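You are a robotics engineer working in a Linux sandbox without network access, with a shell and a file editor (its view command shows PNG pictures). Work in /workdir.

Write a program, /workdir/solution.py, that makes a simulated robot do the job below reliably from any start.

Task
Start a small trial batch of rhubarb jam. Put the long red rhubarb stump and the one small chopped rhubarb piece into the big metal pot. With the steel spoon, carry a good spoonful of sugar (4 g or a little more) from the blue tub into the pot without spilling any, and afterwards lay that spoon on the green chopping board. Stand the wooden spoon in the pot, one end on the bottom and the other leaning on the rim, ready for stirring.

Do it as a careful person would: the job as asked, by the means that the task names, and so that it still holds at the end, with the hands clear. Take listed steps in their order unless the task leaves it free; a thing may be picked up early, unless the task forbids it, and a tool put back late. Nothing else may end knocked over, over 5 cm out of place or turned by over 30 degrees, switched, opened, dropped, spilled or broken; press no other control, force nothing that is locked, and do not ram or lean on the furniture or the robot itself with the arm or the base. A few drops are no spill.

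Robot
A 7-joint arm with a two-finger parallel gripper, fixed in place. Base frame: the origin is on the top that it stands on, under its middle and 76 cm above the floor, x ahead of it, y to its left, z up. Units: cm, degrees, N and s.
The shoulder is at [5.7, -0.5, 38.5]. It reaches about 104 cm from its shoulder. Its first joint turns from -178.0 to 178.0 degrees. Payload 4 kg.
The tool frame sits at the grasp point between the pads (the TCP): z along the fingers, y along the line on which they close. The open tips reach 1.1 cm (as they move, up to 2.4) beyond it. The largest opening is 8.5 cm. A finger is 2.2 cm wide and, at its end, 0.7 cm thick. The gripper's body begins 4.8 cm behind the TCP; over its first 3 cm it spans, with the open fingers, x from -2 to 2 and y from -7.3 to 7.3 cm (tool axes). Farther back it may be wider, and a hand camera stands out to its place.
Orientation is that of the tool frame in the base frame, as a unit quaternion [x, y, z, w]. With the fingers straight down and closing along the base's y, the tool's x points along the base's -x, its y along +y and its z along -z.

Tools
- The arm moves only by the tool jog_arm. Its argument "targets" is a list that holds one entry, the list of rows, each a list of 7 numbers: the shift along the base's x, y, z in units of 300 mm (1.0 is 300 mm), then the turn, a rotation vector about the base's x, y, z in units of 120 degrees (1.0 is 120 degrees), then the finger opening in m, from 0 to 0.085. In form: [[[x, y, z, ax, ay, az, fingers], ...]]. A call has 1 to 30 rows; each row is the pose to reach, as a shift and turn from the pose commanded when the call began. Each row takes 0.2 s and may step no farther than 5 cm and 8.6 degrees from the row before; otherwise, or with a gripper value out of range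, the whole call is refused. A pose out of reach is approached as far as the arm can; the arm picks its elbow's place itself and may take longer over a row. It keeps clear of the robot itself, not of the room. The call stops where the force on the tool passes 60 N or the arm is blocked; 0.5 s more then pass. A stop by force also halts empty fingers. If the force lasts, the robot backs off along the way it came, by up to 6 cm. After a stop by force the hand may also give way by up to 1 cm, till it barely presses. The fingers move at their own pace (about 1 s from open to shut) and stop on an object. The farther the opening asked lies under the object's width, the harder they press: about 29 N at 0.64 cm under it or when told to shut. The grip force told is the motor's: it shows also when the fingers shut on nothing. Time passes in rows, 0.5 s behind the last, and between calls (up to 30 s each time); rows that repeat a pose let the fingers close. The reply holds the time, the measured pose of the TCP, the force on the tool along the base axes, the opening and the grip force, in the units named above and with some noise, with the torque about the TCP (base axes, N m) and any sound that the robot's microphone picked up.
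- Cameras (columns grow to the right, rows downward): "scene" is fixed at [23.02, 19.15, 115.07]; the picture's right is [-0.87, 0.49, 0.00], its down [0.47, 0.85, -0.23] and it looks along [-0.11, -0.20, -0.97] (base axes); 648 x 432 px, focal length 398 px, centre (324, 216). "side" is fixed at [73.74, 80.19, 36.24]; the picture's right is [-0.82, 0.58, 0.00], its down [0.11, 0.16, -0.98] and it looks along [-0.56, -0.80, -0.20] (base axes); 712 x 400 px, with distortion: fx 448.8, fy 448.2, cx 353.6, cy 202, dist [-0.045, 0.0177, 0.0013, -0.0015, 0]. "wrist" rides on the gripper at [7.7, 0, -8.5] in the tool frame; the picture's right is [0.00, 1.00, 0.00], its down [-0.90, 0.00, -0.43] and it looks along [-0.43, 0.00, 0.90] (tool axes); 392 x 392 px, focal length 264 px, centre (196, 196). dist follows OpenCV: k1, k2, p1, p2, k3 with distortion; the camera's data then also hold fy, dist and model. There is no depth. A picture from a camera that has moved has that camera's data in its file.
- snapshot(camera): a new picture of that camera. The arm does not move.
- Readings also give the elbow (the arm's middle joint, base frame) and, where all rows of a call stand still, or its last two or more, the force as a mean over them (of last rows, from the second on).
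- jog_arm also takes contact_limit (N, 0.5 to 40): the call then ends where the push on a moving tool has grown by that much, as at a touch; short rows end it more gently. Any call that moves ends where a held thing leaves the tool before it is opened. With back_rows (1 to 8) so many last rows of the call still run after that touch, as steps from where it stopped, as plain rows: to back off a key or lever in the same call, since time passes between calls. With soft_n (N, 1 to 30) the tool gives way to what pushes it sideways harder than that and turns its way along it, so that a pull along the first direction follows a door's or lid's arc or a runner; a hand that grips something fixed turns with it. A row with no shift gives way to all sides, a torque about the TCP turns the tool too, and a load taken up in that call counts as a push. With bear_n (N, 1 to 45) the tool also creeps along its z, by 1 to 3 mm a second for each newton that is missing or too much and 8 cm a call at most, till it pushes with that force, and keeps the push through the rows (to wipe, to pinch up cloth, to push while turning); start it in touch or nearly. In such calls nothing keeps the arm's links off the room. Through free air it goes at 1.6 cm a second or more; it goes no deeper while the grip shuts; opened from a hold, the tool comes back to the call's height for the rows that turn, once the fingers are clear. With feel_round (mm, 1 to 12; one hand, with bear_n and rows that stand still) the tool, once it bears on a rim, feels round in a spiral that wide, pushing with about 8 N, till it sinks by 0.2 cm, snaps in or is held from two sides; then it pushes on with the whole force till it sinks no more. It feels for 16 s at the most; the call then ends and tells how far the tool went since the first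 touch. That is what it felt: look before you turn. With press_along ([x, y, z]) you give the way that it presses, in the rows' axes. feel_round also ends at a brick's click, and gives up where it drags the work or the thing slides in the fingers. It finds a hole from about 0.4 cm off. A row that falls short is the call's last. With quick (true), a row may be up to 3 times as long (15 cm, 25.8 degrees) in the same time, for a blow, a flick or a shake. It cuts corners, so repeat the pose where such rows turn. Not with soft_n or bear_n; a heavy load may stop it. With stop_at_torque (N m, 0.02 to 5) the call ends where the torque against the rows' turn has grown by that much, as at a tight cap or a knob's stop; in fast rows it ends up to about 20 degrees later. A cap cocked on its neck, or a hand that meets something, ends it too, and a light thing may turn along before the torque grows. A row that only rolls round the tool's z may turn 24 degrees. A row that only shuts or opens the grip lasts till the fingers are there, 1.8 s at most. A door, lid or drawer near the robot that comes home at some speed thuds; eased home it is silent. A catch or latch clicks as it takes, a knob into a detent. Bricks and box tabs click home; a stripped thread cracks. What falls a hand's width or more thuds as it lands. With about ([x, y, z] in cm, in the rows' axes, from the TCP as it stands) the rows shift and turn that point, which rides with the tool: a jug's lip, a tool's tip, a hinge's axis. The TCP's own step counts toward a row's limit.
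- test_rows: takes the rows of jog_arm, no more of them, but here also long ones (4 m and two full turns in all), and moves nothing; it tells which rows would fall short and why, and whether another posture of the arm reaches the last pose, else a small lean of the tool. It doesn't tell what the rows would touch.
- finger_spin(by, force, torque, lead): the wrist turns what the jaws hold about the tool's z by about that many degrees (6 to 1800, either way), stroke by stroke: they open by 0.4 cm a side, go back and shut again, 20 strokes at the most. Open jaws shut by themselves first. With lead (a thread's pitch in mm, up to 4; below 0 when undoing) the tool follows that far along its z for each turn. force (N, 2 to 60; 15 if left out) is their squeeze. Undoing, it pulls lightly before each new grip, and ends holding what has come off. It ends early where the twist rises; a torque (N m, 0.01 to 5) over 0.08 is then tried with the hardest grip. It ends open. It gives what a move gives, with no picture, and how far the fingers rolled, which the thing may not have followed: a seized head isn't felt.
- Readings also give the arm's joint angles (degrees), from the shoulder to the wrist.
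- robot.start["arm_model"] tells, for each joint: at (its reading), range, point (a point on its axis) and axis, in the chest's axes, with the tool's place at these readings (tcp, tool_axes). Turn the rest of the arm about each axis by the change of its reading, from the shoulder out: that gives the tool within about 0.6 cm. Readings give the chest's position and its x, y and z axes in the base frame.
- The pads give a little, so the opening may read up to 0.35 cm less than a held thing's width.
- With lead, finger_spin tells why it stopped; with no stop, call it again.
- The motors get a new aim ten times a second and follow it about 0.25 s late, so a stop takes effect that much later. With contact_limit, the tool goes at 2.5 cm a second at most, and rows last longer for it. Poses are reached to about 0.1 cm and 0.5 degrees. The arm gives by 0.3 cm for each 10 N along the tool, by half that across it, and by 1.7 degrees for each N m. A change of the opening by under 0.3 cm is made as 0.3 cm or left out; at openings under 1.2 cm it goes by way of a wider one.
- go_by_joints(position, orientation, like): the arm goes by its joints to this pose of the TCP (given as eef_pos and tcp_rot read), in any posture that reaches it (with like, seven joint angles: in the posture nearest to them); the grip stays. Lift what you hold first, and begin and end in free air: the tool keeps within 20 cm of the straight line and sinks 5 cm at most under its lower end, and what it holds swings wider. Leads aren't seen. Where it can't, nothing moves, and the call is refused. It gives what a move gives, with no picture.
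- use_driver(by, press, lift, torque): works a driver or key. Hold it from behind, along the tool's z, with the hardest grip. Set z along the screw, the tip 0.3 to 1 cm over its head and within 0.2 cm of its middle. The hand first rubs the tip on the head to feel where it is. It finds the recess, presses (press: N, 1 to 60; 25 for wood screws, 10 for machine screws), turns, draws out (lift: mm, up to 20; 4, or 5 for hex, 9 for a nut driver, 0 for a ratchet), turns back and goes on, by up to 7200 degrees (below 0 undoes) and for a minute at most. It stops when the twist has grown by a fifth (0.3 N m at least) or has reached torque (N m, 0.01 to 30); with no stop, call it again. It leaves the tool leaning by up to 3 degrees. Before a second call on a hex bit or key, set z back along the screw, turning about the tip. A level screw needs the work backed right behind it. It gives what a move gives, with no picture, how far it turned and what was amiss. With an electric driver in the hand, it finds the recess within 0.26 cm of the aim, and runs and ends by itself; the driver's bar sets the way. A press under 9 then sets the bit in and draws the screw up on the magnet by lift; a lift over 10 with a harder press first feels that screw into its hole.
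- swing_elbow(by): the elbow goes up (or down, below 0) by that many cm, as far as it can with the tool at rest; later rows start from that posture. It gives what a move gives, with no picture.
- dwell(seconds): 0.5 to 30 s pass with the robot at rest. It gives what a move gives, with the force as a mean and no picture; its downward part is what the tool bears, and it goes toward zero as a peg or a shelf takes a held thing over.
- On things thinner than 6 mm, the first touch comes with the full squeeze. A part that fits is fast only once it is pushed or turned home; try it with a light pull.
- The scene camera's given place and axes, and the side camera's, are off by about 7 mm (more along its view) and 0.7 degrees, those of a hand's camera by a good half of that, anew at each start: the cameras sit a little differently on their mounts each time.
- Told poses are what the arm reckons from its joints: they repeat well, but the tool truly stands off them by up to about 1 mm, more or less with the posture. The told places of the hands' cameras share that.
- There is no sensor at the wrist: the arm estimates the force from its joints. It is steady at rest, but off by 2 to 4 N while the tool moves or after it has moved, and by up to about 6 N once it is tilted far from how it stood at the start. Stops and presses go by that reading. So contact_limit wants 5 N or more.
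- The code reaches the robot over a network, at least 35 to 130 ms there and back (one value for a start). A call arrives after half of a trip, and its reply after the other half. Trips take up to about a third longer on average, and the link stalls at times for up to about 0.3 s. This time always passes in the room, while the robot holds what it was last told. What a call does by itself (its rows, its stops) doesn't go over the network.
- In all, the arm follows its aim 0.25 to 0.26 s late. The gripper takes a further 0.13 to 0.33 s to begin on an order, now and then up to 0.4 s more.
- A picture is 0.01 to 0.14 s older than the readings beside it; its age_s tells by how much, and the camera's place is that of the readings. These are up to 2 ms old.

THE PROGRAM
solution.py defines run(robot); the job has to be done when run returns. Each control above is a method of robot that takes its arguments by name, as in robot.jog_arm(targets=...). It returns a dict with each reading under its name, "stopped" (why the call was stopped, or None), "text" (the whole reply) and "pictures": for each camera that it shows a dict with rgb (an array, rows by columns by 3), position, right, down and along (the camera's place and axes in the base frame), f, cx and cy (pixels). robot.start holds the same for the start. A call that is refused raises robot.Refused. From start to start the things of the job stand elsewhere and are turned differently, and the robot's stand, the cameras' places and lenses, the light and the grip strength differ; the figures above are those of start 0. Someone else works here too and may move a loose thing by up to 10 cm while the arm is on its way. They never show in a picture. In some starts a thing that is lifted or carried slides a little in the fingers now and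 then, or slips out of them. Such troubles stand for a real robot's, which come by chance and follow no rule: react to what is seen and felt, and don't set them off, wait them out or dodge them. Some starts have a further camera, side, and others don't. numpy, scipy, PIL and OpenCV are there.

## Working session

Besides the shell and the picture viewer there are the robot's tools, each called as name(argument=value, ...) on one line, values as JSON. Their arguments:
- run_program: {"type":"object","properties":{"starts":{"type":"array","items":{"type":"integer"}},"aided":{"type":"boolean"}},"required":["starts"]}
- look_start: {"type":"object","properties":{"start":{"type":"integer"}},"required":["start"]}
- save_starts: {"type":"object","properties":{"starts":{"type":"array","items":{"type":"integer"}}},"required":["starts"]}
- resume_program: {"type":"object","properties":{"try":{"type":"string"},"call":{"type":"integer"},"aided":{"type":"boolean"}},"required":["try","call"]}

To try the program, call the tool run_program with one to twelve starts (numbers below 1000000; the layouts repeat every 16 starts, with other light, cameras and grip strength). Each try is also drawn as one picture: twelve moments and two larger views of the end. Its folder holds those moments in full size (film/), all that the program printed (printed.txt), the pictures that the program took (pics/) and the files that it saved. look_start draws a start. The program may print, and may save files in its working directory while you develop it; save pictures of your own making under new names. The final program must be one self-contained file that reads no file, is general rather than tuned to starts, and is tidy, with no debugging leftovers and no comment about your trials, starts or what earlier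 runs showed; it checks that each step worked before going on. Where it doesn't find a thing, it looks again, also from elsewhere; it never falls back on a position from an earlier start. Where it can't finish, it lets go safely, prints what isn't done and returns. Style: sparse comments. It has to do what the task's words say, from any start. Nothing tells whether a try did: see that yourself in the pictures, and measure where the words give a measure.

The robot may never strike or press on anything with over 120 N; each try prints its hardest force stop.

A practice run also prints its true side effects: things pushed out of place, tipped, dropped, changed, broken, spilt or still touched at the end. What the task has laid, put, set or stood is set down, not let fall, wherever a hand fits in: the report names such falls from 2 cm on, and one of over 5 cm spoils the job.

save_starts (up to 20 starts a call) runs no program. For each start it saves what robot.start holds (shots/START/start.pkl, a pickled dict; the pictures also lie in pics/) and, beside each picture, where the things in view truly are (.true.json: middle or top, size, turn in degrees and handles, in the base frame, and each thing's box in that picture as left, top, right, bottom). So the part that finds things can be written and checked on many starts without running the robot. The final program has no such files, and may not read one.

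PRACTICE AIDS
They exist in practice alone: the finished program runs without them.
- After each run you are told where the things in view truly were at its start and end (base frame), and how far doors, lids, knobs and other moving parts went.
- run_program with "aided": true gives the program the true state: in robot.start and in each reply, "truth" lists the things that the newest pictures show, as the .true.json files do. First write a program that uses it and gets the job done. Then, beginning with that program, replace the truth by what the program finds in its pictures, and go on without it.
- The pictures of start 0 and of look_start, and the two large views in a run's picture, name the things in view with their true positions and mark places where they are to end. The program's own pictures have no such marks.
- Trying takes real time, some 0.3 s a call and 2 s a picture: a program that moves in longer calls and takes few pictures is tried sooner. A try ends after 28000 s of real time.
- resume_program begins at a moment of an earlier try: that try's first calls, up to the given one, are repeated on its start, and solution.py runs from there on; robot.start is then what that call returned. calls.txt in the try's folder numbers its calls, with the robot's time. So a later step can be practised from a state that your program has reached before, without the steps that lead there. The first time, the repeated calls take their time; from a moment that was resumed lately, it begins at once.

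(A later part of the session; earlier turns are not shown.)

```bash
cd /workdir && cat src/e_cook.py
```

```text
def grip(s, lean, flipped=False, clearance=0.0):
    """The hand in a lying thing's frame, its fingertips at s and that far above the support."""
    z = clearance + 1.1 * abs(np.sin(np.radians(lean)))
    return hand_at(s, 0, z, 180 * flipped, lean) @ shift(0, 0, -FINGER_REACH)


def way_down(hand):
    back = hand @ shift(0, 0, -14)
    return [raised(back, hand[2, 3] + TRAVEL_Z + 0.5 - back[2, 3]), hand @ shift(0, 0, -5), hand]


def head_of(hold):
    """The wooden spoon as a flat load, without the end of the handle that is to touch the rim."""
    s, side = box(np.linspace(-5, 14, 14), (-1, 0, 1)).T
    width, height = section(WOOD, s)
    radius = width.clip(0, 1)
    return np.column_stack([apply(np.linalg.inv(hold), np.column_stack([s, side * (width - radius), height])), radius])


def apart(A, B):
    return norm(A[:3, 3] - B[:3, 3]), abs(wrap(yaw_of(A) - yaw_of(B)))


def smooth(path, rows):
    marks = np.cumsum([0, *rows])
    return np.column_stack([np.interp(np.arange(marks[-1] + 1), marks, c) for c in np.transpose(path)])


def eased(A, B):
    """Poses from A to B that start and stop gently."""
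    fine = between(A, B, 0.05, 0.15)[0]
    share = (1 - np.cos(np.linspace(0, np.pi, len(fine) // 20 + 4)[1:])) / 2
    return fine[np.round(share * (len(fine) - 1)).astype(int)]


class Worker:
    """Looking, travelling, taking up and setting down."""

    def __init__(self, robot):
        self.room = Room()
        self.things = self.room.things
        self.arm = Arm(robot, self.room)
        self.planner = Planner(self.arm.kin, self.room)
        self.eyes = Eyes(robot, self.arm, self.room)
        self.origin, self.set_in_place = None, set()

    def rank(self, options, gap=None, load=None, **how):
        load = self.arm.load if load is None else load
        return self.planner.rank(options, gap or self.arm.gap, self.arm.q, load, **how)

    def go(self, options, limit=np.inf, **how):
        """Travel to the first pose of the best workable option; gives its poses and its note."""
        barred, floor = [], TRAVEL_Z if self.room.clutter else SURVEY_Z
        for cost, keys, note, q in self.rank(options, **how):
            if cost > limit or len(barred) > 7:
                break
            if any(abs(q - other).max() < 30 for other in barred):
                continue
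            route = self.arm.held and self.planner.short_route(self.arm.q, q, self.arm.gap, self.arm.load)
            if not route:
                self.rise()
                route = self.planner.route(self.arm.q, q, self.arm.gap, self.arm.load, floor)
            if route:
                self.arm.travel(route)
                return keys, note
            barred.append(q)
        raise NoWay("no clear way for the arm")

    def rise(self, height=TRAVEL_Z + 1):
        """Take the hand, and what it holds, up clear of everything."""
        here = self.arm.pose
        lift = height - self.planner.hand_clearance(here, self.arm.gap, self.arm.load, None)[1]
        if lift < 0.5:
            return
        ways = [(0, 0, 0)] + [(*(far * heading(a)), far / 5) for far in (4, 9) for a in range(0, 360, 45)]
        options = []
        for (x, y, cost), first in itertools.product(ways, (min(2.5, lift), min(7, lift))):
            options.append((cost, [raised(here, first), shift(x, y, first) @ here, shift(x, y, lift) @ here], None))
        ranked = self.rank(options, stay=True)
        self.arm.jog(ranked[0][1] if ranked else [raised(here, lift)], step=2)

    def view_from(self, point, height, baseline=0.0):
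        """Take pictures of a point from that height: one, or three beside each other for depth."""
        options = []
        for yaw, tilt, extra in itertools.product(range(0, 360, 20), (0, 10, 20), (0, 6)):
            T = hand_at(0, 0, height + extra, yaw, tilt + 17)
            eye = (T @ self.eyes.mount)[:3, 3]
            T[:2, 3] = point[:2] - eye[:2] - (eye[2] - point[2]) * np.tan(np.radians(tilt)) * heading(yaw)
            keys = [T @ shift(0, -baseline, 0), T, T @ shift(0.9 * baseline, 0, 0.43 * baseline)]
            options.append((abs(tilt - 10) / 12 + extra / 4, keys, None))
        keys, _ = self.go(options)
        views = [self.eyes.shoot()]
        for key in keys[1:] if baseline else []:
            self.arm.jog([key])
            views.append(self.eyes.shoot())
        return views

    def tour(self, centre, radius, bearings, height=SURVEY_Z + 8, baseline=0.0):
        """Views of places on a circle, leaving out those that the arm can't get to."""
        for bearing in bearings:
            with contextlib.suppress(NoWay):
                yield self.view_from(np.append(centre + radius * heading(bearing), 0), height, baseline)

    def survey(self):
        here = self.arm.pose
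        out = here[:2, 3] - BASE_AXIS
        if here[2, 3] < SURVEY_Z and not self.room.clutter:
            top = shift(*out * min(0, 46 / norm(out) - 1), SURVEY_Z + 4 - here[2, 3]) @ here
            lean = Rot.from_rotvec([out[1], -out[0], 0] / norm(out) * 12, degrees=True)
            top[:3, :3] = lean.as_matrix() @ top[:3, :3]
            self.arm.jog([raised(here, (top[2, 3] - here[2, 3]) / 2), top], step=4)
        groups = [*self.tour(BASE_AXIS, 62, (-30, 15, 55, 90), baseline=5),
                  *self.tour(BASE_AXIS, 38, (80, 30, -25), baseline=5)]
        if not groups:
            raise Setback("the table could not be looked over")
        views = sum(groups, [])
        self.eyes.calibrate(views)
        for name in (POT, TUB, BOARD, WOOD, STEEL):
            if not self.eyes.find(name, views):
                self.search(name)
        self.eyes.map_table(groups)

    def spot(self, name, views, near=None, reach=85):
        """Find a thing in the views; a doubtful match has to be borne out from close by."""
        if self.eyes.find(name, views, near, reach):
            return True
        place, value = self.eyes.hunch
        if value > 0.28 and self.room.clutter:
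            with contextlib.suppress(NoWay):
                return self.eyes.find(name, views + self.view_from(place[:3, 3], 28, 5), place, 5)
        return False

    def search(self, name):
        """Look for a thing where it was last (rhubarb at first on the board), in the pot, then all over the table."""
        self.room.lose(name)
        last = self.room.lost.get(name, self.things.get(BOARD))
        self.rise()
        if last is not None and self.room.clutter:
            pot = self.things.get(POT, last)
            for about, radius, bearings, height in ((last, 0, [0], 30), (last, 0, [0], 45), (pot, 0, [0], 30),
                                                    (last, 20, range(0, 360, 60), 36), (pot, 5, (0, 120, 240), 26)):
                for views in self.tour(about[:2, 3], radius, bearings, height):
                    if self.spot(name, views, about, 25 + radius):
                        return
        for radius, bearings in ((45, (80, 30, -20, -70)), (65, (-30, 15, 60)), (40, (105, 140, 175, -110))):
            for views in self.tour(BASE_AXIS, radius, bearings):
                if self.spot(name, views):
                    return
        raise Setback(f"the {name} is nowhere to be seen")

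    def need(self, *names):
        for name in names:
            if name not in self.things:
                self.search(name)

    def recheck(self, name):
        """Look at a thing from here; gives how it stands off from what was thought, or None if that is much."""
        before, views = self.things[name], [self.eyes.shoot()]
        if not self.eyes.find(name, views, before, 13):
            if self.arm.grams:
                raise Setback(f"the {name} is not in sight")
            self.search(name)
            return None
        after = self.things[name]
        far, turn = apart(before, after)
        if far > 1.2 or turn > (50 if name == PIECE else 8):
            return None
        return after @ np.linalg.inv(before)

    def approach(self, name, options, **how):
        """Go to where the best option begins and make sure that the thing is still where it was."""
        self.need(name)
        for _ in range(5):
            keys, note = self.go(list(options(self.things[name])), **how)
            correction = self.recheck(name)
            if correction is not None:
                return correction @ keys, note
        raise Setback(f"the {name} does not stay put")

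    def take(self, name, grips, limit=np.inf, grasp=None):
        opening, least, most = grasp or GRASPS[name]
        self.arm.fingers(OPEN)
        keys, _ = self.approach(name, lambda T: [(cost, way_down(T @ g), None) for cost, g in grips],
                                gap=opening, ignore=name, limit=limit)
        self.arm.jog([keys[1]], gap=max(opening, 5.5))
        correction = self.recheck(name)
        if correction is None:
            raise Setback(f"the {name} has been moved")
        _, above, hand = correction @ keys
        self.arm.jog([above], gap=opening)
        if self.arm.jog([hand], step=0.5, touch=7):
            short = norm(self.arm.pose[:3, 3] - hand[:3, 3])
            self.arm.jog([raised(self.arm.pose, 0.3)])
            if short > 0.7:
                self.room.lose(name)
                raise Setback(f"the fingers met something on the way to the {name}")
        self.arm.fingers(0)
        if not least < self.arm.gap < most:
            self.arm.fingers(opening)
            self.room.lose(name)
            raise Setback(f"the fingers missed the {name}")
        self.origin = self.things.pop(name)
        self.set_in_place.discard(name)
        self.room.left_spots[name].append(self.origin[:2, 3])
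        askew = wrap(4 * (yaw_of(self.origin) - yaw_of(self.arm.pose @ spin(2, 90)))) / 4
        in_hand = np.linalg.inv(self.arm.pose) @ self.origin @ spin(2, -askew)
        in_hand[1, 3] = 0
        self.arm.held, self.arm.in_hand, self.arm.as_taken = name, in_hand, in_hand
        self.rise(CARRY_Z + 0.5)

    def drag_free(self, name, grips):
        """Press on the far edge of a thing that is hemmed in, and draw it to where one of the grips has room."""
        presses = box([0] if name == PIECE else (0, -2, 2), (0, 20, -20, 40, -40), (20, 30, 42), (0, 1), (1.7, 1.3, 1))

        def moves(T):
            for way, far in itertools.product(range(0, 360, 20), (3, 5, 7, 10)):
                move = np.append(far * heading(way), 0)
                balls = np.vstack([balls_of(name, shift(share * move) @ T) for share in (0.3, 0.65, 1)])
                under = self.eyes.support(name, balls[:, :2])
                level = (under <= T[2, 3] + 0.1) & ((under > 0) | (self.eyes.bareness(balls[:, :2]) > -1))
                keys = np.array([way_down(shift(move) @ T @ g) for _, g in grips])
                room = self.planner.hand_clearance(keys, GRASPS[name][0], None, name)[0].min(1).max()
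                if room > 1.2 and level.all() and (self.room.to_all(balls[:, :3], name) > 0.8).all():
                    yield far / 4 + 2 * max(0, 2.5 - room), way, shift(move)

        def options(T):
            best = sorted(moves(T), key=lambda m: m[0])[:6]
            for (cost, way, move), (s, askew, lean, flipped, ahead) in itertools.product(best, presses):
                spot = placed(*(T @ shift(s, 0, 0))[:3, 3], way + 180 + askew)
                press, end = (spot @ grip(ahead, k * lean * (1 - 2 * flipped), flipped, 1.2) for k in (1, 0.5))
                keys = [way_down(press)[0], raised(press, TRAVEL_Z), raised(press, 2.5), press, move @ end]
                yield cost + abs(s) / 2 + (abs(askew) + lean) / 30 - 3 * ahead, keys, move

        (_, *down, press, end), move = self.approach(name, options, gap=0.1, ignore=name)
        self.arm.fingers(0)
        self.arm.jog(down)
        self.arm.jog([raised(press, -0.8)], step=0.4, touch=6)
        here = self.arm.pose
        stroke = between(here, raised(end, here[2, 3] - press[2, 3]), 0.5, 1.2)[0]
        self.arm.send([*[here] * 6, *stroke], bear_n=8, press_along=[0, 0, -1])
        self.things[name] = move @ self.things[name]
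        self.arm.jog([raised(self.arm.pose, 2.5)])
        self.rise()

    def hand_for(self, pose):
        return pose @ np.linalg.inv(self.arm.in_hand)

    def reuse(self, name, place):
        """A cost for putting a thing back on a spot where it fell or was taken up."""
        return sum(3 * max(0, 6.5 - norm(place[:2, 3] - spot)) for spot in self.room.left_spots[name])

    def set_down(self, keys):
        """Bring the held thing along the poses to rest at the last, and let go."""
        name = self.arm.held
        self.arm.jog(keys[:-1])
        if self.arm.jog(keys[-1:], step=0.5, turn=1.5, touch=6):
            if norm(self.arm.pose[:3, 3] - keys[-1][:3, 3]) > 2.2:
                self.arm.jog(keys[-2::-1])
                raise Setback(f"the {name} met something on its way down")
        self.things[name] = self.arm.pose @ self.arm.in_hand
        self.set_in_place.add(name)
        self.arm.held, self.arm.grams = None, 0
        self.arm.fingers(self.arm.released)

    def lay(self, places):
        """Lay the held thing at the best of (cost, pose)."""
        keys, _ = self.go([(cost, [self.hand_for(raised(T, 0.05)) @ shift(0, 0, -back) for back in (10, 4, 0)], None)
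                           for cost, T in places], gap=self.arm.released)
        self.set_down(keys)
        self.arm.jog(keys[-2::-1])
        self.rise()

    def handy_places(self, name, around, wanted):
        """Bare places, with their costs, from which a spoon can be taken in the wanted grip."""
        places = self.eyes.bare_places(name, around)
        options = [(apart(T, around)[0] / 15, way_down(T @ wanted), k) for k, T in enumerate(places)]
        ranked = self.planner.rank(options, GRASPS[name][0], self.arm.q, ignore=name)
        return [(cost, places[k]) for k, cost in {k: cost for cost, _, k, _ in ranked[::-1]}.items()]

    def spoon_grip(self, name, s, lean, flipped):
        stands = abs(self.things[name][2, 0]) > 0.3
        return grip(s, lean, flipped, -0.7 if stands else 0.15 if name == STEEL else 0.05)

    def take_to_lay(self, name, places):
        """Take a spoon in a grip that can lay it at one of the places."""
        grips, spots = [], (-1, 1, -3, -5.5) if name == STEEL else (-1, 2, 5, -4, -8)
        for lean, flipped in itertools.product((-45, -30, -15, 0, 15, 30, 45), (0, 1)):
            hold = grip(-1, lean, flipped, 0.15)
            ranked = self.rank([(cost, way_down(T @ hold), None) for cost, T in places], GRASPS[name][0],
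                               balls_of(name, np.linalg.inv(hold)), ignore=name)
            grips += [(r[0] + abs(s) / 2, self.spoon_grip(name, s, lean, flipped)) for r in ranked[:1] for s in spots]
        try:
            self.take(name, grips)
        except NoWay:
            if self.planner.whim < 2 or not grips:
                raise
            self.drag_free(name, grips)
            self.take(name, grips)

    def confirm(self, name, test, where):
        self.arm.fingers(OPEN)
        if not self.eyes.find(name, [self.eyes.shoot()], self.things[name], 8):
            self.search(name)
        if not test(name):
            raise Setback(f"the {name} is not {where}")

    def let_go(self):
        """Put back whatever is still held."""
        if self.arm.held:
            places = [self.origin, *self.eyes.bare_places(self.arm.held, self.origin)]
            self.lay([(apart(T, self.origin) @ np.array([0.2, 0.02]), T) for T in places])

    def attempt(self, step, *arguments):
        """Try a step several times; when a trouble comes back, choose other ways and look over the table anew."""
        troubles, repeats = [], 0
        for _ in range(12):
            try:
                self.planner.whim = min(repeats, 3)
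                self.rise()
                afresh = repeats == 3 and not self.arm.grams
                if afresh:
                    self.let_go()
                if not self.arm.held:
                    self.arm.fingers(OPEN)
                if afresh:
                    self.survey()
                step(*arguments)
                return True
            except Setback as trouble:
                print(f"setback: {trouble}")
                repeats = troubles.count(str(trouble)) + isinstance(trouble, NoWay)
                troubles.append(str(trouble))
        return False


class Cook(Worker):
    def __init__(self, robot):
        super().__init__(robot)
        self.sugar_level, self.sugar_spot, self.poured = None, np.zeros(2), 0

    def take_rhubarb(self, name):
        """Take it by its sides; if it is hemmed in, take the stump by its ends or draw the thing free first."""
        sides, spots = ((0, 90, 180, 270), [0]) if name == PIECE else ((0, 180), (0, -2.5, 2.5))
        grips = [(abs(lean) / 8 + abs(skew) / 6 + 2 * abs(s), shift(s, 0, 0) @ spin(2, side + skew) @ grip(0, lean))
                 for side, s, lean, skew in box(sides, spots, (0, 10, -10, 20, -20, 30), (0, 15, -15, 28, -28))]
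        with contextlib.suppress(NoWay):
            return self.take(name, grips)
        if name == STUMP:
            ends = [(abs(lean) / 8 + 3 * abs(s), shift(s, 0, 0) @ spin(2, side) @ grip(0, lean, 0, -0.6))
                    for side, s, lean in box((90, 270), (0, -0.3, 0.3), (0, 10, -10, 20, -20, 30))]
            with contextlib.suppress(NoWay):
                return self.take(name, ends, grasp=BY_THE_ENDS)
        self.drag_free(name, grips)
        self.take(name, grips)

    def add_rhubarb(self, name):
        if self.arm.held != name:
            self.need(POT, *(RHUBARB if name == STUMP else [name]))
            if self.room.in_pot(name) and name in self.set_in_place:
                return
            try:
                self.take_rhubarb(name)
            except NoWay:
                if not self.room.in_pot(name) or self.planner.whim < 3:
                    raise
                return print(f"the {name} fell into the pot and can't be reached to be set down properly")

        def options(pot):
            outward = pot[:2, 3] - BASE_AXIS
            spare = pot[:2, 3] + 6.5 * outward / norm(outward)
            x, y, yaw = box(np.arange(-7.5, 8, 1.5), np.arange(-7.5, 8, 1.5), np.arange(0, 360, 20)).T
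            for place in poses_of(pot[0, 3] + x, pot[1, 3] + y, POT_FLOOR + 0.05, yaw)[np.hypot(x, y) < 8.2]:
                crowding, hand = max(0, 11 - norm(place[:2, 3] - spare)) / 2, self.hand_for(place)
                yield crowding + self.reuse(name, place), [raised(hand, dz) for dz in (30, 18, 3, 0)], None

        keys, _ = self.approach(POT, options, gap=self.arm.released)
        self.set_down(keys)
        self.arm.jog(keys[-2::-1])
        self.confirm(name, self.room.in_pot, "in the pot")

    def ready_to_scoop(self):
        """Tells whether the steel spoon is held slantwise from behind and still lies well in the fingers."""
        if self.arm.held != STEEL or self.arm.as_taken[0, 0] < 0 or self.arm.as_taken[2, 0] < 0.5:
            return False
        self.eyes.check_hold()
        hand = np.linalg.inv(self.arm.in_hand) @ shift(0, 0, FINGER_REACH)
        lean, roll = np.degrees(np.arcsin([hand[0, 2], hand[2, 1]]))
        return 24 < lean < 56 and abs(roll) < 21 and -5 < hand[0, 3] < 1.5

    def fetch_spoon(self):
        """Take the steel spoon slantwise from behind, after laying it handier if that can't be done."""
        scooping = [(abs(lean - 40) / 8 + abs(s + 1.3), grip(s, lean, 0, 0.15))
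                    for s in (-1.3, -2) for lean in (40, 35, 45)]
        if not self.arm.held:
            with contextlib.suppress(NoWay):
                return self.take(STEEL, scooping, limit=5)
            self.take_to_lay(STEEL, self.handy_places(STEEL, self.things[STEEL], scooping[0][1]))
        self.lay(self.handy_places(STEEL, self.origin, scooping[0][1]))
        self.take(STEEL, scooping)

    def spoon_path(self, origin, bearing, path):
        """Hand poses for the steel spoon's tip at (ahead, height, pitch) from a place."""
        return [self.hand_for(placed(*(origin + u * heading(bearing)), z, bearing, pitch) @ shift(-STEEL_TIP))
                for u, z, pitch in path]

    def dig(self, exit_pitch, high):
        z = self.sugar_level
        steeper = max(0, 5 * (9.5 - z))
        level = (2.5, 19.5 + 1.5 * high, 0)
        return np.array([level, (2, 18 + high, 22), (1, 17 + high / 2, 45), (-1.2, z + 1.5, 62 + steeper / 2),
                         (-0.3, z - 1.2, 58 + steeper), (2.1, z - 2.1, 50 + steeper),
                         (3.3, z - 1.8, exit_pitch + steeper), (3.3, z + 2.5, exit_pitch),
                         (3.1, 13.7 + high / 4, 30), (2.8, 16 + high, 14), level])

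    def settle(self, bearing, stroke):
        """Jiggle the spoon over the tub, so that no loose grain is left to fall on the way."""
        self.arm.send([shift(*stroke * k * heading(bearing + side), 0) @ self.arm.pose
                       for side in (0, 90) for k in (-1, 1, -1, 1, -1, 1, 0)])

    def pour_point(self, vessel):
        middle = self.things[vessel][:2, 3]
        toward = self.things[STUMP][:2, 3] - middle if vessel == POT and self.room.in_pot(STUMP) else np.zeros(2)
        return middle + toward * 2 / max(norm(toward), 2)

    def ways_to_pour(self, vessel, bearing, before):
        for turn in range(-90, 91, 15):
            pouring = self.spoon_path(self.pour_point(vessel), bearing + turn, POURS[vessel])
            yield abs(turn) / 70, before + pouring, bearing + turn

    def scoop(self):
        def options(tub):
            for bearing, high in itertools.product(range(0, 360, 15), (0, 8)):
                keys = self.spoon_path(tub[:2, 3], bearing, [(0, 25 + high, 0), *self.dig(EXIT_PITCH, high)])
                for cost, whole, _ in list(self.ways_to_pour(POT, bearing, keys))[::3]:
                    yield cost + high / 4, whole, (bearing, high)

        _, (bearing, high) = self.approach(TUB, options, ignore=TUB)
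        exit_pitch, tub = EXIT_PITCH, self.things[TUB][:2, 3]
        for _ in range(4):
            if not self.ready_to_scoop():
                raise Setback("the steel spoon has slid in the fingers")
            keys = [self.arm.pose, *self.spoon_path(tub, bearing, self.dig(exit_pitch, high))]
            if not self.rank(list(self.ways_to_pour(POT, bearing, keys)), stay=True, ignore=TUB):
                raise NoWay("no clear way to scoop")
            path = smooth(self.dig(exit_pitch, high), (5, 5, 6, 4, 5, 5, 10, 4, 5, 6))
            poses, in_hand = self.spoon_path(tub, bearing, path), self.arm.in_hand
            self.arm.jog(poses[:1])
            self.arm.grams = 0.1
            self.arm.jog(poses[1:], turn=7)
            self.settle(bearing, 0.6 if high else 1.0)
            self.arm.jog(eased(self.arm.pose, raised(self.arm.pose, 5.5 - high / 2)))
            self.arm.grams = max(0.1, self.eyes.sugar_on_spoon())
            print(f"about {self.arm.grams:.1f} g of sugar on the spoon")
            if LEAST_SUGAR <= self.poured + self.arm.grams <= MOST_SUGAR:
                break
            if apart(in_hand, self.arm.in_hand)[0] < 0.5:
                exit_pitch += 1 if self.poured + self.arm.grams > MOST_SUGAR else -2

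    def carry_over(self, vessel):
        """Carry the spoon level to above a vessel; gives its bearing there."""
        for _ in range(4):
            options = self.ways_to_pour(vessel, yaw_of(self.arm.pose @ self.arm.in_hand), [self.arm.pose])
            ranked = self.rank(list(options), stay=True, ignore=TUB)
            if not ranked:
                raise NoWay("no clear way to pour")
            _, keys, bearing, _ = ranked[0]
            self.arm.jog(eased(self.arm.pose, keys[1]))
            if self.recheck(vessel) is not None:
                return bearing
        raise Setback(f"the {vessel} does not stay put")

    def pour(self, vessel):
        bearing, point = self.carry_over(vessel), self.pour_point(vessel)
        for _ in range(3):
            self.arm.jog(self.spoon_path(point, bearing, smooth(POURS[vessel], (10, 8, 10, 8))))
            if vessel == POT:
                self.poured, self.sugar_spot = self.poured + self.arm.grams, point - self.things[POT][:2, 3]
            self.arm.grams = 0
            self.arm.send([raised(self.arm.pose, dz) for dz in (1.2, 0, 1.2, 0, 0, 0)])
            self.arm.jog(self.spoon_path(point, bearing, smooth(POURS[vessel][::-1], (5, 5, 4, 5))))
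            if self.eyes.sugar_on_spoon() < 2.5:
                break

    def add_sugar(self):
        self.need(POT, TUB)
        if self.sugar_level is None:
            self.sugar_level = self.eyes.sugar_level(self.view_from(self.things[TUB][:3, 3] + [0, 0, 10], 24, 2.5))
        if not self.arm.grams and self.poured < LEAST_SUGAR:
            for _ in range(3):
                if self.ready_to_scoop():
                    break
                self.fetch_spoon()
            self.scoop()
        if self.arm.grams > 1:
            with contextlib.suppress(NoWay):
                self.pour(POT)
        if self.arm.grams:
            self.pour(TUB)
        if self.poured < LEAST_SUGAR:
            raise Setback("there is not enough sugar in the pot yet")

    def lay_spoon(self):
        def places(board):
            for x, y, yaw in itertools.product((0, -3, 3, -5.5, 5.5), (0, -3, 3), range(0, 360, 15)):
                place = placed(x, y, BOARD_H + 0.05, yaw)
                margin = (BOARD_HALF - abs(balls_of(STEEL, place)[:, :2]).max(0)).min()
                if margin > 2:
                    yield (7 - margin) / 3 + np.hypot(x, y) / 6 + self.reuse(STEEL, board @ place), board @ place

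        def options(board):
            return [(cost, way_down(self.hand_for(T)), None) for cost, T in places(board)]

        self.need(BOARD)
        if self.arm.held != STEEL:
            self.need(STEEL)
            if self.room.on_board(STEEL) and STEEL in self.set_in_place:
                return
            self.take_to_lay(STEEL, list(places(self.things[BOARD])))
        keys, _ = self.approach(BOARD, options, gap=self.arm.released)
        self.set_down(keys)
        self.arm.jog(keys[-2::-1])
        self.confirm(STEEL, self.room.on_board, "on the board")

    def spoon_stands(self):
        """Look at the pot for the wooden spoon; tells whether it stands there head down."""
        self.rise(26)
        self.arm.fingers(OPEN)
        for height in (38, 50):
            pot = self.things[POT]
            views = self.view_from(pot[:3, 3] + [0, 0, 8], height)
            if self.eyes.find(POT, views, pot, 13) and self.eyes.find(WOOD, views, self.things.get(WOOD, pot), 35):
                return self.things[WOOD][2, 0] < -0.4
        self.room.lose(WOOD)
        return False

    def ways_to_stand(self, pot, hold):
        for bearing, out in itertools.product(range(0, 360, 15), (6.5, 5)):
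            foot = out * heading(bearing)
            rest = leaning(pot, foot[None], np.array([bearing]))[0] @ shift(WOOD_TIP)
            keys = [raised(rest, dz) @ spin(1, more) @ shift(-WOOD_TIP) @ hold
                    for dz, more in ((23.5, 10), (3.5, 10), (0.3, 6), (-0.1, 0))]
            level = placed(*pot[:2, 3], 36, bearing) @ shift(-hold[0, 3], 0, 0) @ hold
            cost = (7 - norm(foot - self.sugar_spot)).clip(0) + (6.5 - out) / 3
            yield cost + self.reuse(WOOD, rest @ shift(-WOOD_TIP)), [level, *keys], None

    def take_wooden_spoon(self):
        grips = []
        for s, lean, flipped in itertools.product((-3, 1, -7), (0, 15, -15), (0, 1)):
            hold = self.spoon_grip(WOOD, s, lean, flipped)
            ranked = self.rank(list(self.ways_to_stand(self.things[POT], hold)), 3, head_of(hold), ignore=WOOD)
            grips += [(r[0] + abs(lean) / 15 + abs(s + 3), hold) for r in ranked[:1]]
        self.take(WOOD, grips)

    def fetch_wooden_spoon(self):
        """Take the wooden spoon so that it can be stood, after laying it handier if that can't be done."""
        self.need(WOOD)
        with contextlib.suppress(NoWay):
            return self.take_wooden_spoon()
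        self.take_to_lay(WOOD, self.handy_places(WOOD, self.things[WOOD], grip(-3, 15)))
        self.lay(self.handy_places(WOOD, self.origin, grip(-3, 15)))
        self.take_wooden_spoon()

    def stand_spoon(self):
        self.need(POT)
        if self.arm.held != WOOD:
            stands = (WOOD not in self.things or self.room.in_pot(WOOD)) and self.spoon_stands()
            if stands and WOOD in self.set_in_place:
                return
            try:
                self.fetch_wooden_spoon()
            except NoWay:
                if not stands or self.arm.held or self.planner.whim < 3:
                    raise
                return print("the wooden spoon fell into the pot and can't be reached to be set down properly")
        hold = np.linalg.inv(self.arm.in_hand)
        keys, _ = self.approach(POT, lambda pot: self.ways_to_stand(pot, hold), gap=3, load=head_of(hold))
        self.set_down(keys)
        if not self.spoon_stands():
            raise Setback("the wooden spoon is not seen standing in the pot")


def run(robot):
    cook = Cook(robot)
    steps = [("look over the table", cook.survey),
             ("put the rhubarb stump into the pot", cook.add_rhubarb, STUMP),
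             ("put the rhubarb piece into the pot", cook.add_rhubarb, PIECE),
             ("carry a spoonful of sugar into the pot", cook.add_sugar),
             ("lay the steel spoon on the board", cook.lay_spoon),
             ("stand the wooden spoon in the pot", cook.stand_spoon)]
    for k, (title, *step) in enumerate(steps):
        if not cook.attempt(*step):
            cook.attempt(cook.let_go)
            print("not done:", "; ".join(rest[0] for rest in steps[k:]))
            return
        print("done:", title)
```

```bash
cd /workdir && cat dev/series_test.py && ls runs/049_start188 && cat runs/049_start188/printed.txt | head -40 && cat runs/049_start188/shadow.txt | tail -40
```

```text
class Cook(Cook):
    def scoop(self):
        def options(tub):
            for bearing, high in itertools.product(range(0, 360, 15), (0, 8)):
                keys = self.spoon_path(tub[:2, 3], bearing, [(0, 25 + high, 0), *self.dig(EXIT_PITCH, high)])
                for cost, whole, _ in list(self.ways_to_pour(POT, bearing, keys))[::3]:
                    yield cost + high / 4, whole, (bearing, high)

        _, (bearing, high) = self.approach(TUB, options, ignore=TUB)
        tub = self.things[TUB][:2, 3]
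        for exit_pitch in (46, 44, 42, 44):
            if not self.ready_to_scoop():
                return
            path = smooth(self.dig(exit_pitch, high), (5, 5, 6, 4, 5, 5, 10, 4, 5, 6))
            poses, in_hand = self.spoon_path(tub, bearing, path), self.arm.in_hand
            self.arm.jog(poses[:1])
            self.arm.grams = 0.1
            self.arm.jog(poses[1:], turn=7)
            self.settle(bearing, 0.6 if high else 1.0)
            self.arm.jog(eased(self.arm.pose, raised(self.arm.pose, 5.5 - high / 2)))
            g = self.eyes.sugar_on_spoon()
            print(f"about {g:.1f} g; pitch {exit_pitch} moved {apart(in_hand, self.arm.in_hand)[0]:.2f} total {apart(self.arm.as_taken, self.arm.in_hand)[0]:.2f}")


def run(robot):
    c = Cook(robot)
    def one():
        c.need(POT, TUB)
        if c.sugar_level is None:
            c.sugar_level = c.eyes.sugar_level(c.view_from(c.things[TUB][:3, 3] + [0, 0, 10], 24, 2.5))
        for _ in range(3):
            if c.ready_to_scoop(): break
            c.fetch_spoon()
        c.scoop()
    c.attempt(c.survey); c.attempt(one); c.eyes.dump()
calls.txt
film
film.png
log.pkl
pics
printed.txt
shadow.txt
solution.py
setback: the steel spoon has been moved
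  offset [-0.15  0.09  0.32] cast [ 0.08 -0.15  0.  ]
    0/4   pot             0.64 dx -0.04 dy  0.19 dz  0.00 yaw   -1.0 
    0/4   sugar tub       0.50 dx  0.38 dy  0.09 
    0/4   chopping board  0.68 dx -0.37 dy -0.17 dz  0.00 yaw    0.5 
    0/4   wooden spoon    0.67 dx  0.12 dy  0.26 dz  0.00 yaw    0.1 
    0/4   steel spoon     0.71 dx  0.18 dy -0.26 dz  0.00 yaw    0.5 
   21/51  sugar tub       0.85 dx -0.02 dy -0.04 [0.42 0.  ]
  level 10.144425799619857
   24/59  steel spoon     0.79 dx -0.07 dy -0.02 dz  0.00 yaw    0.7 [0.34 0.23]
   25/61  steel spoon     0.62 dx -0.18 dy -0.02 dz  0.50 yaw    2.2 [8.38 0.5 ]
setback: the steel spoon has been moved
   26/65  steel spoon     0.72 dx -0.01 dy -0.04 dz  0.50 yaw    1.1 [0.17 1.09]
   27/67  steel spoon     0.73 dx -0.08 dy -0.10 dz  0.50 yaw    0.9 [0.09 0.23]
   28/72  hold gap 0.9 change [-0.01 -0.45  0.08] -0.6 roll -19 true centre [(array([0.08, 0.05, 0.81]), 17)]
   29/78  sugar tub       0.56 dx  0.01 dy  0.03 [0.08 0.  ]
   30/79  hold gap 0.27 change [-1.83 -0.44 -0.63] 3.4 roll -15 true centre [(array([1.76, 0.09, 1.38]), 69)]
```

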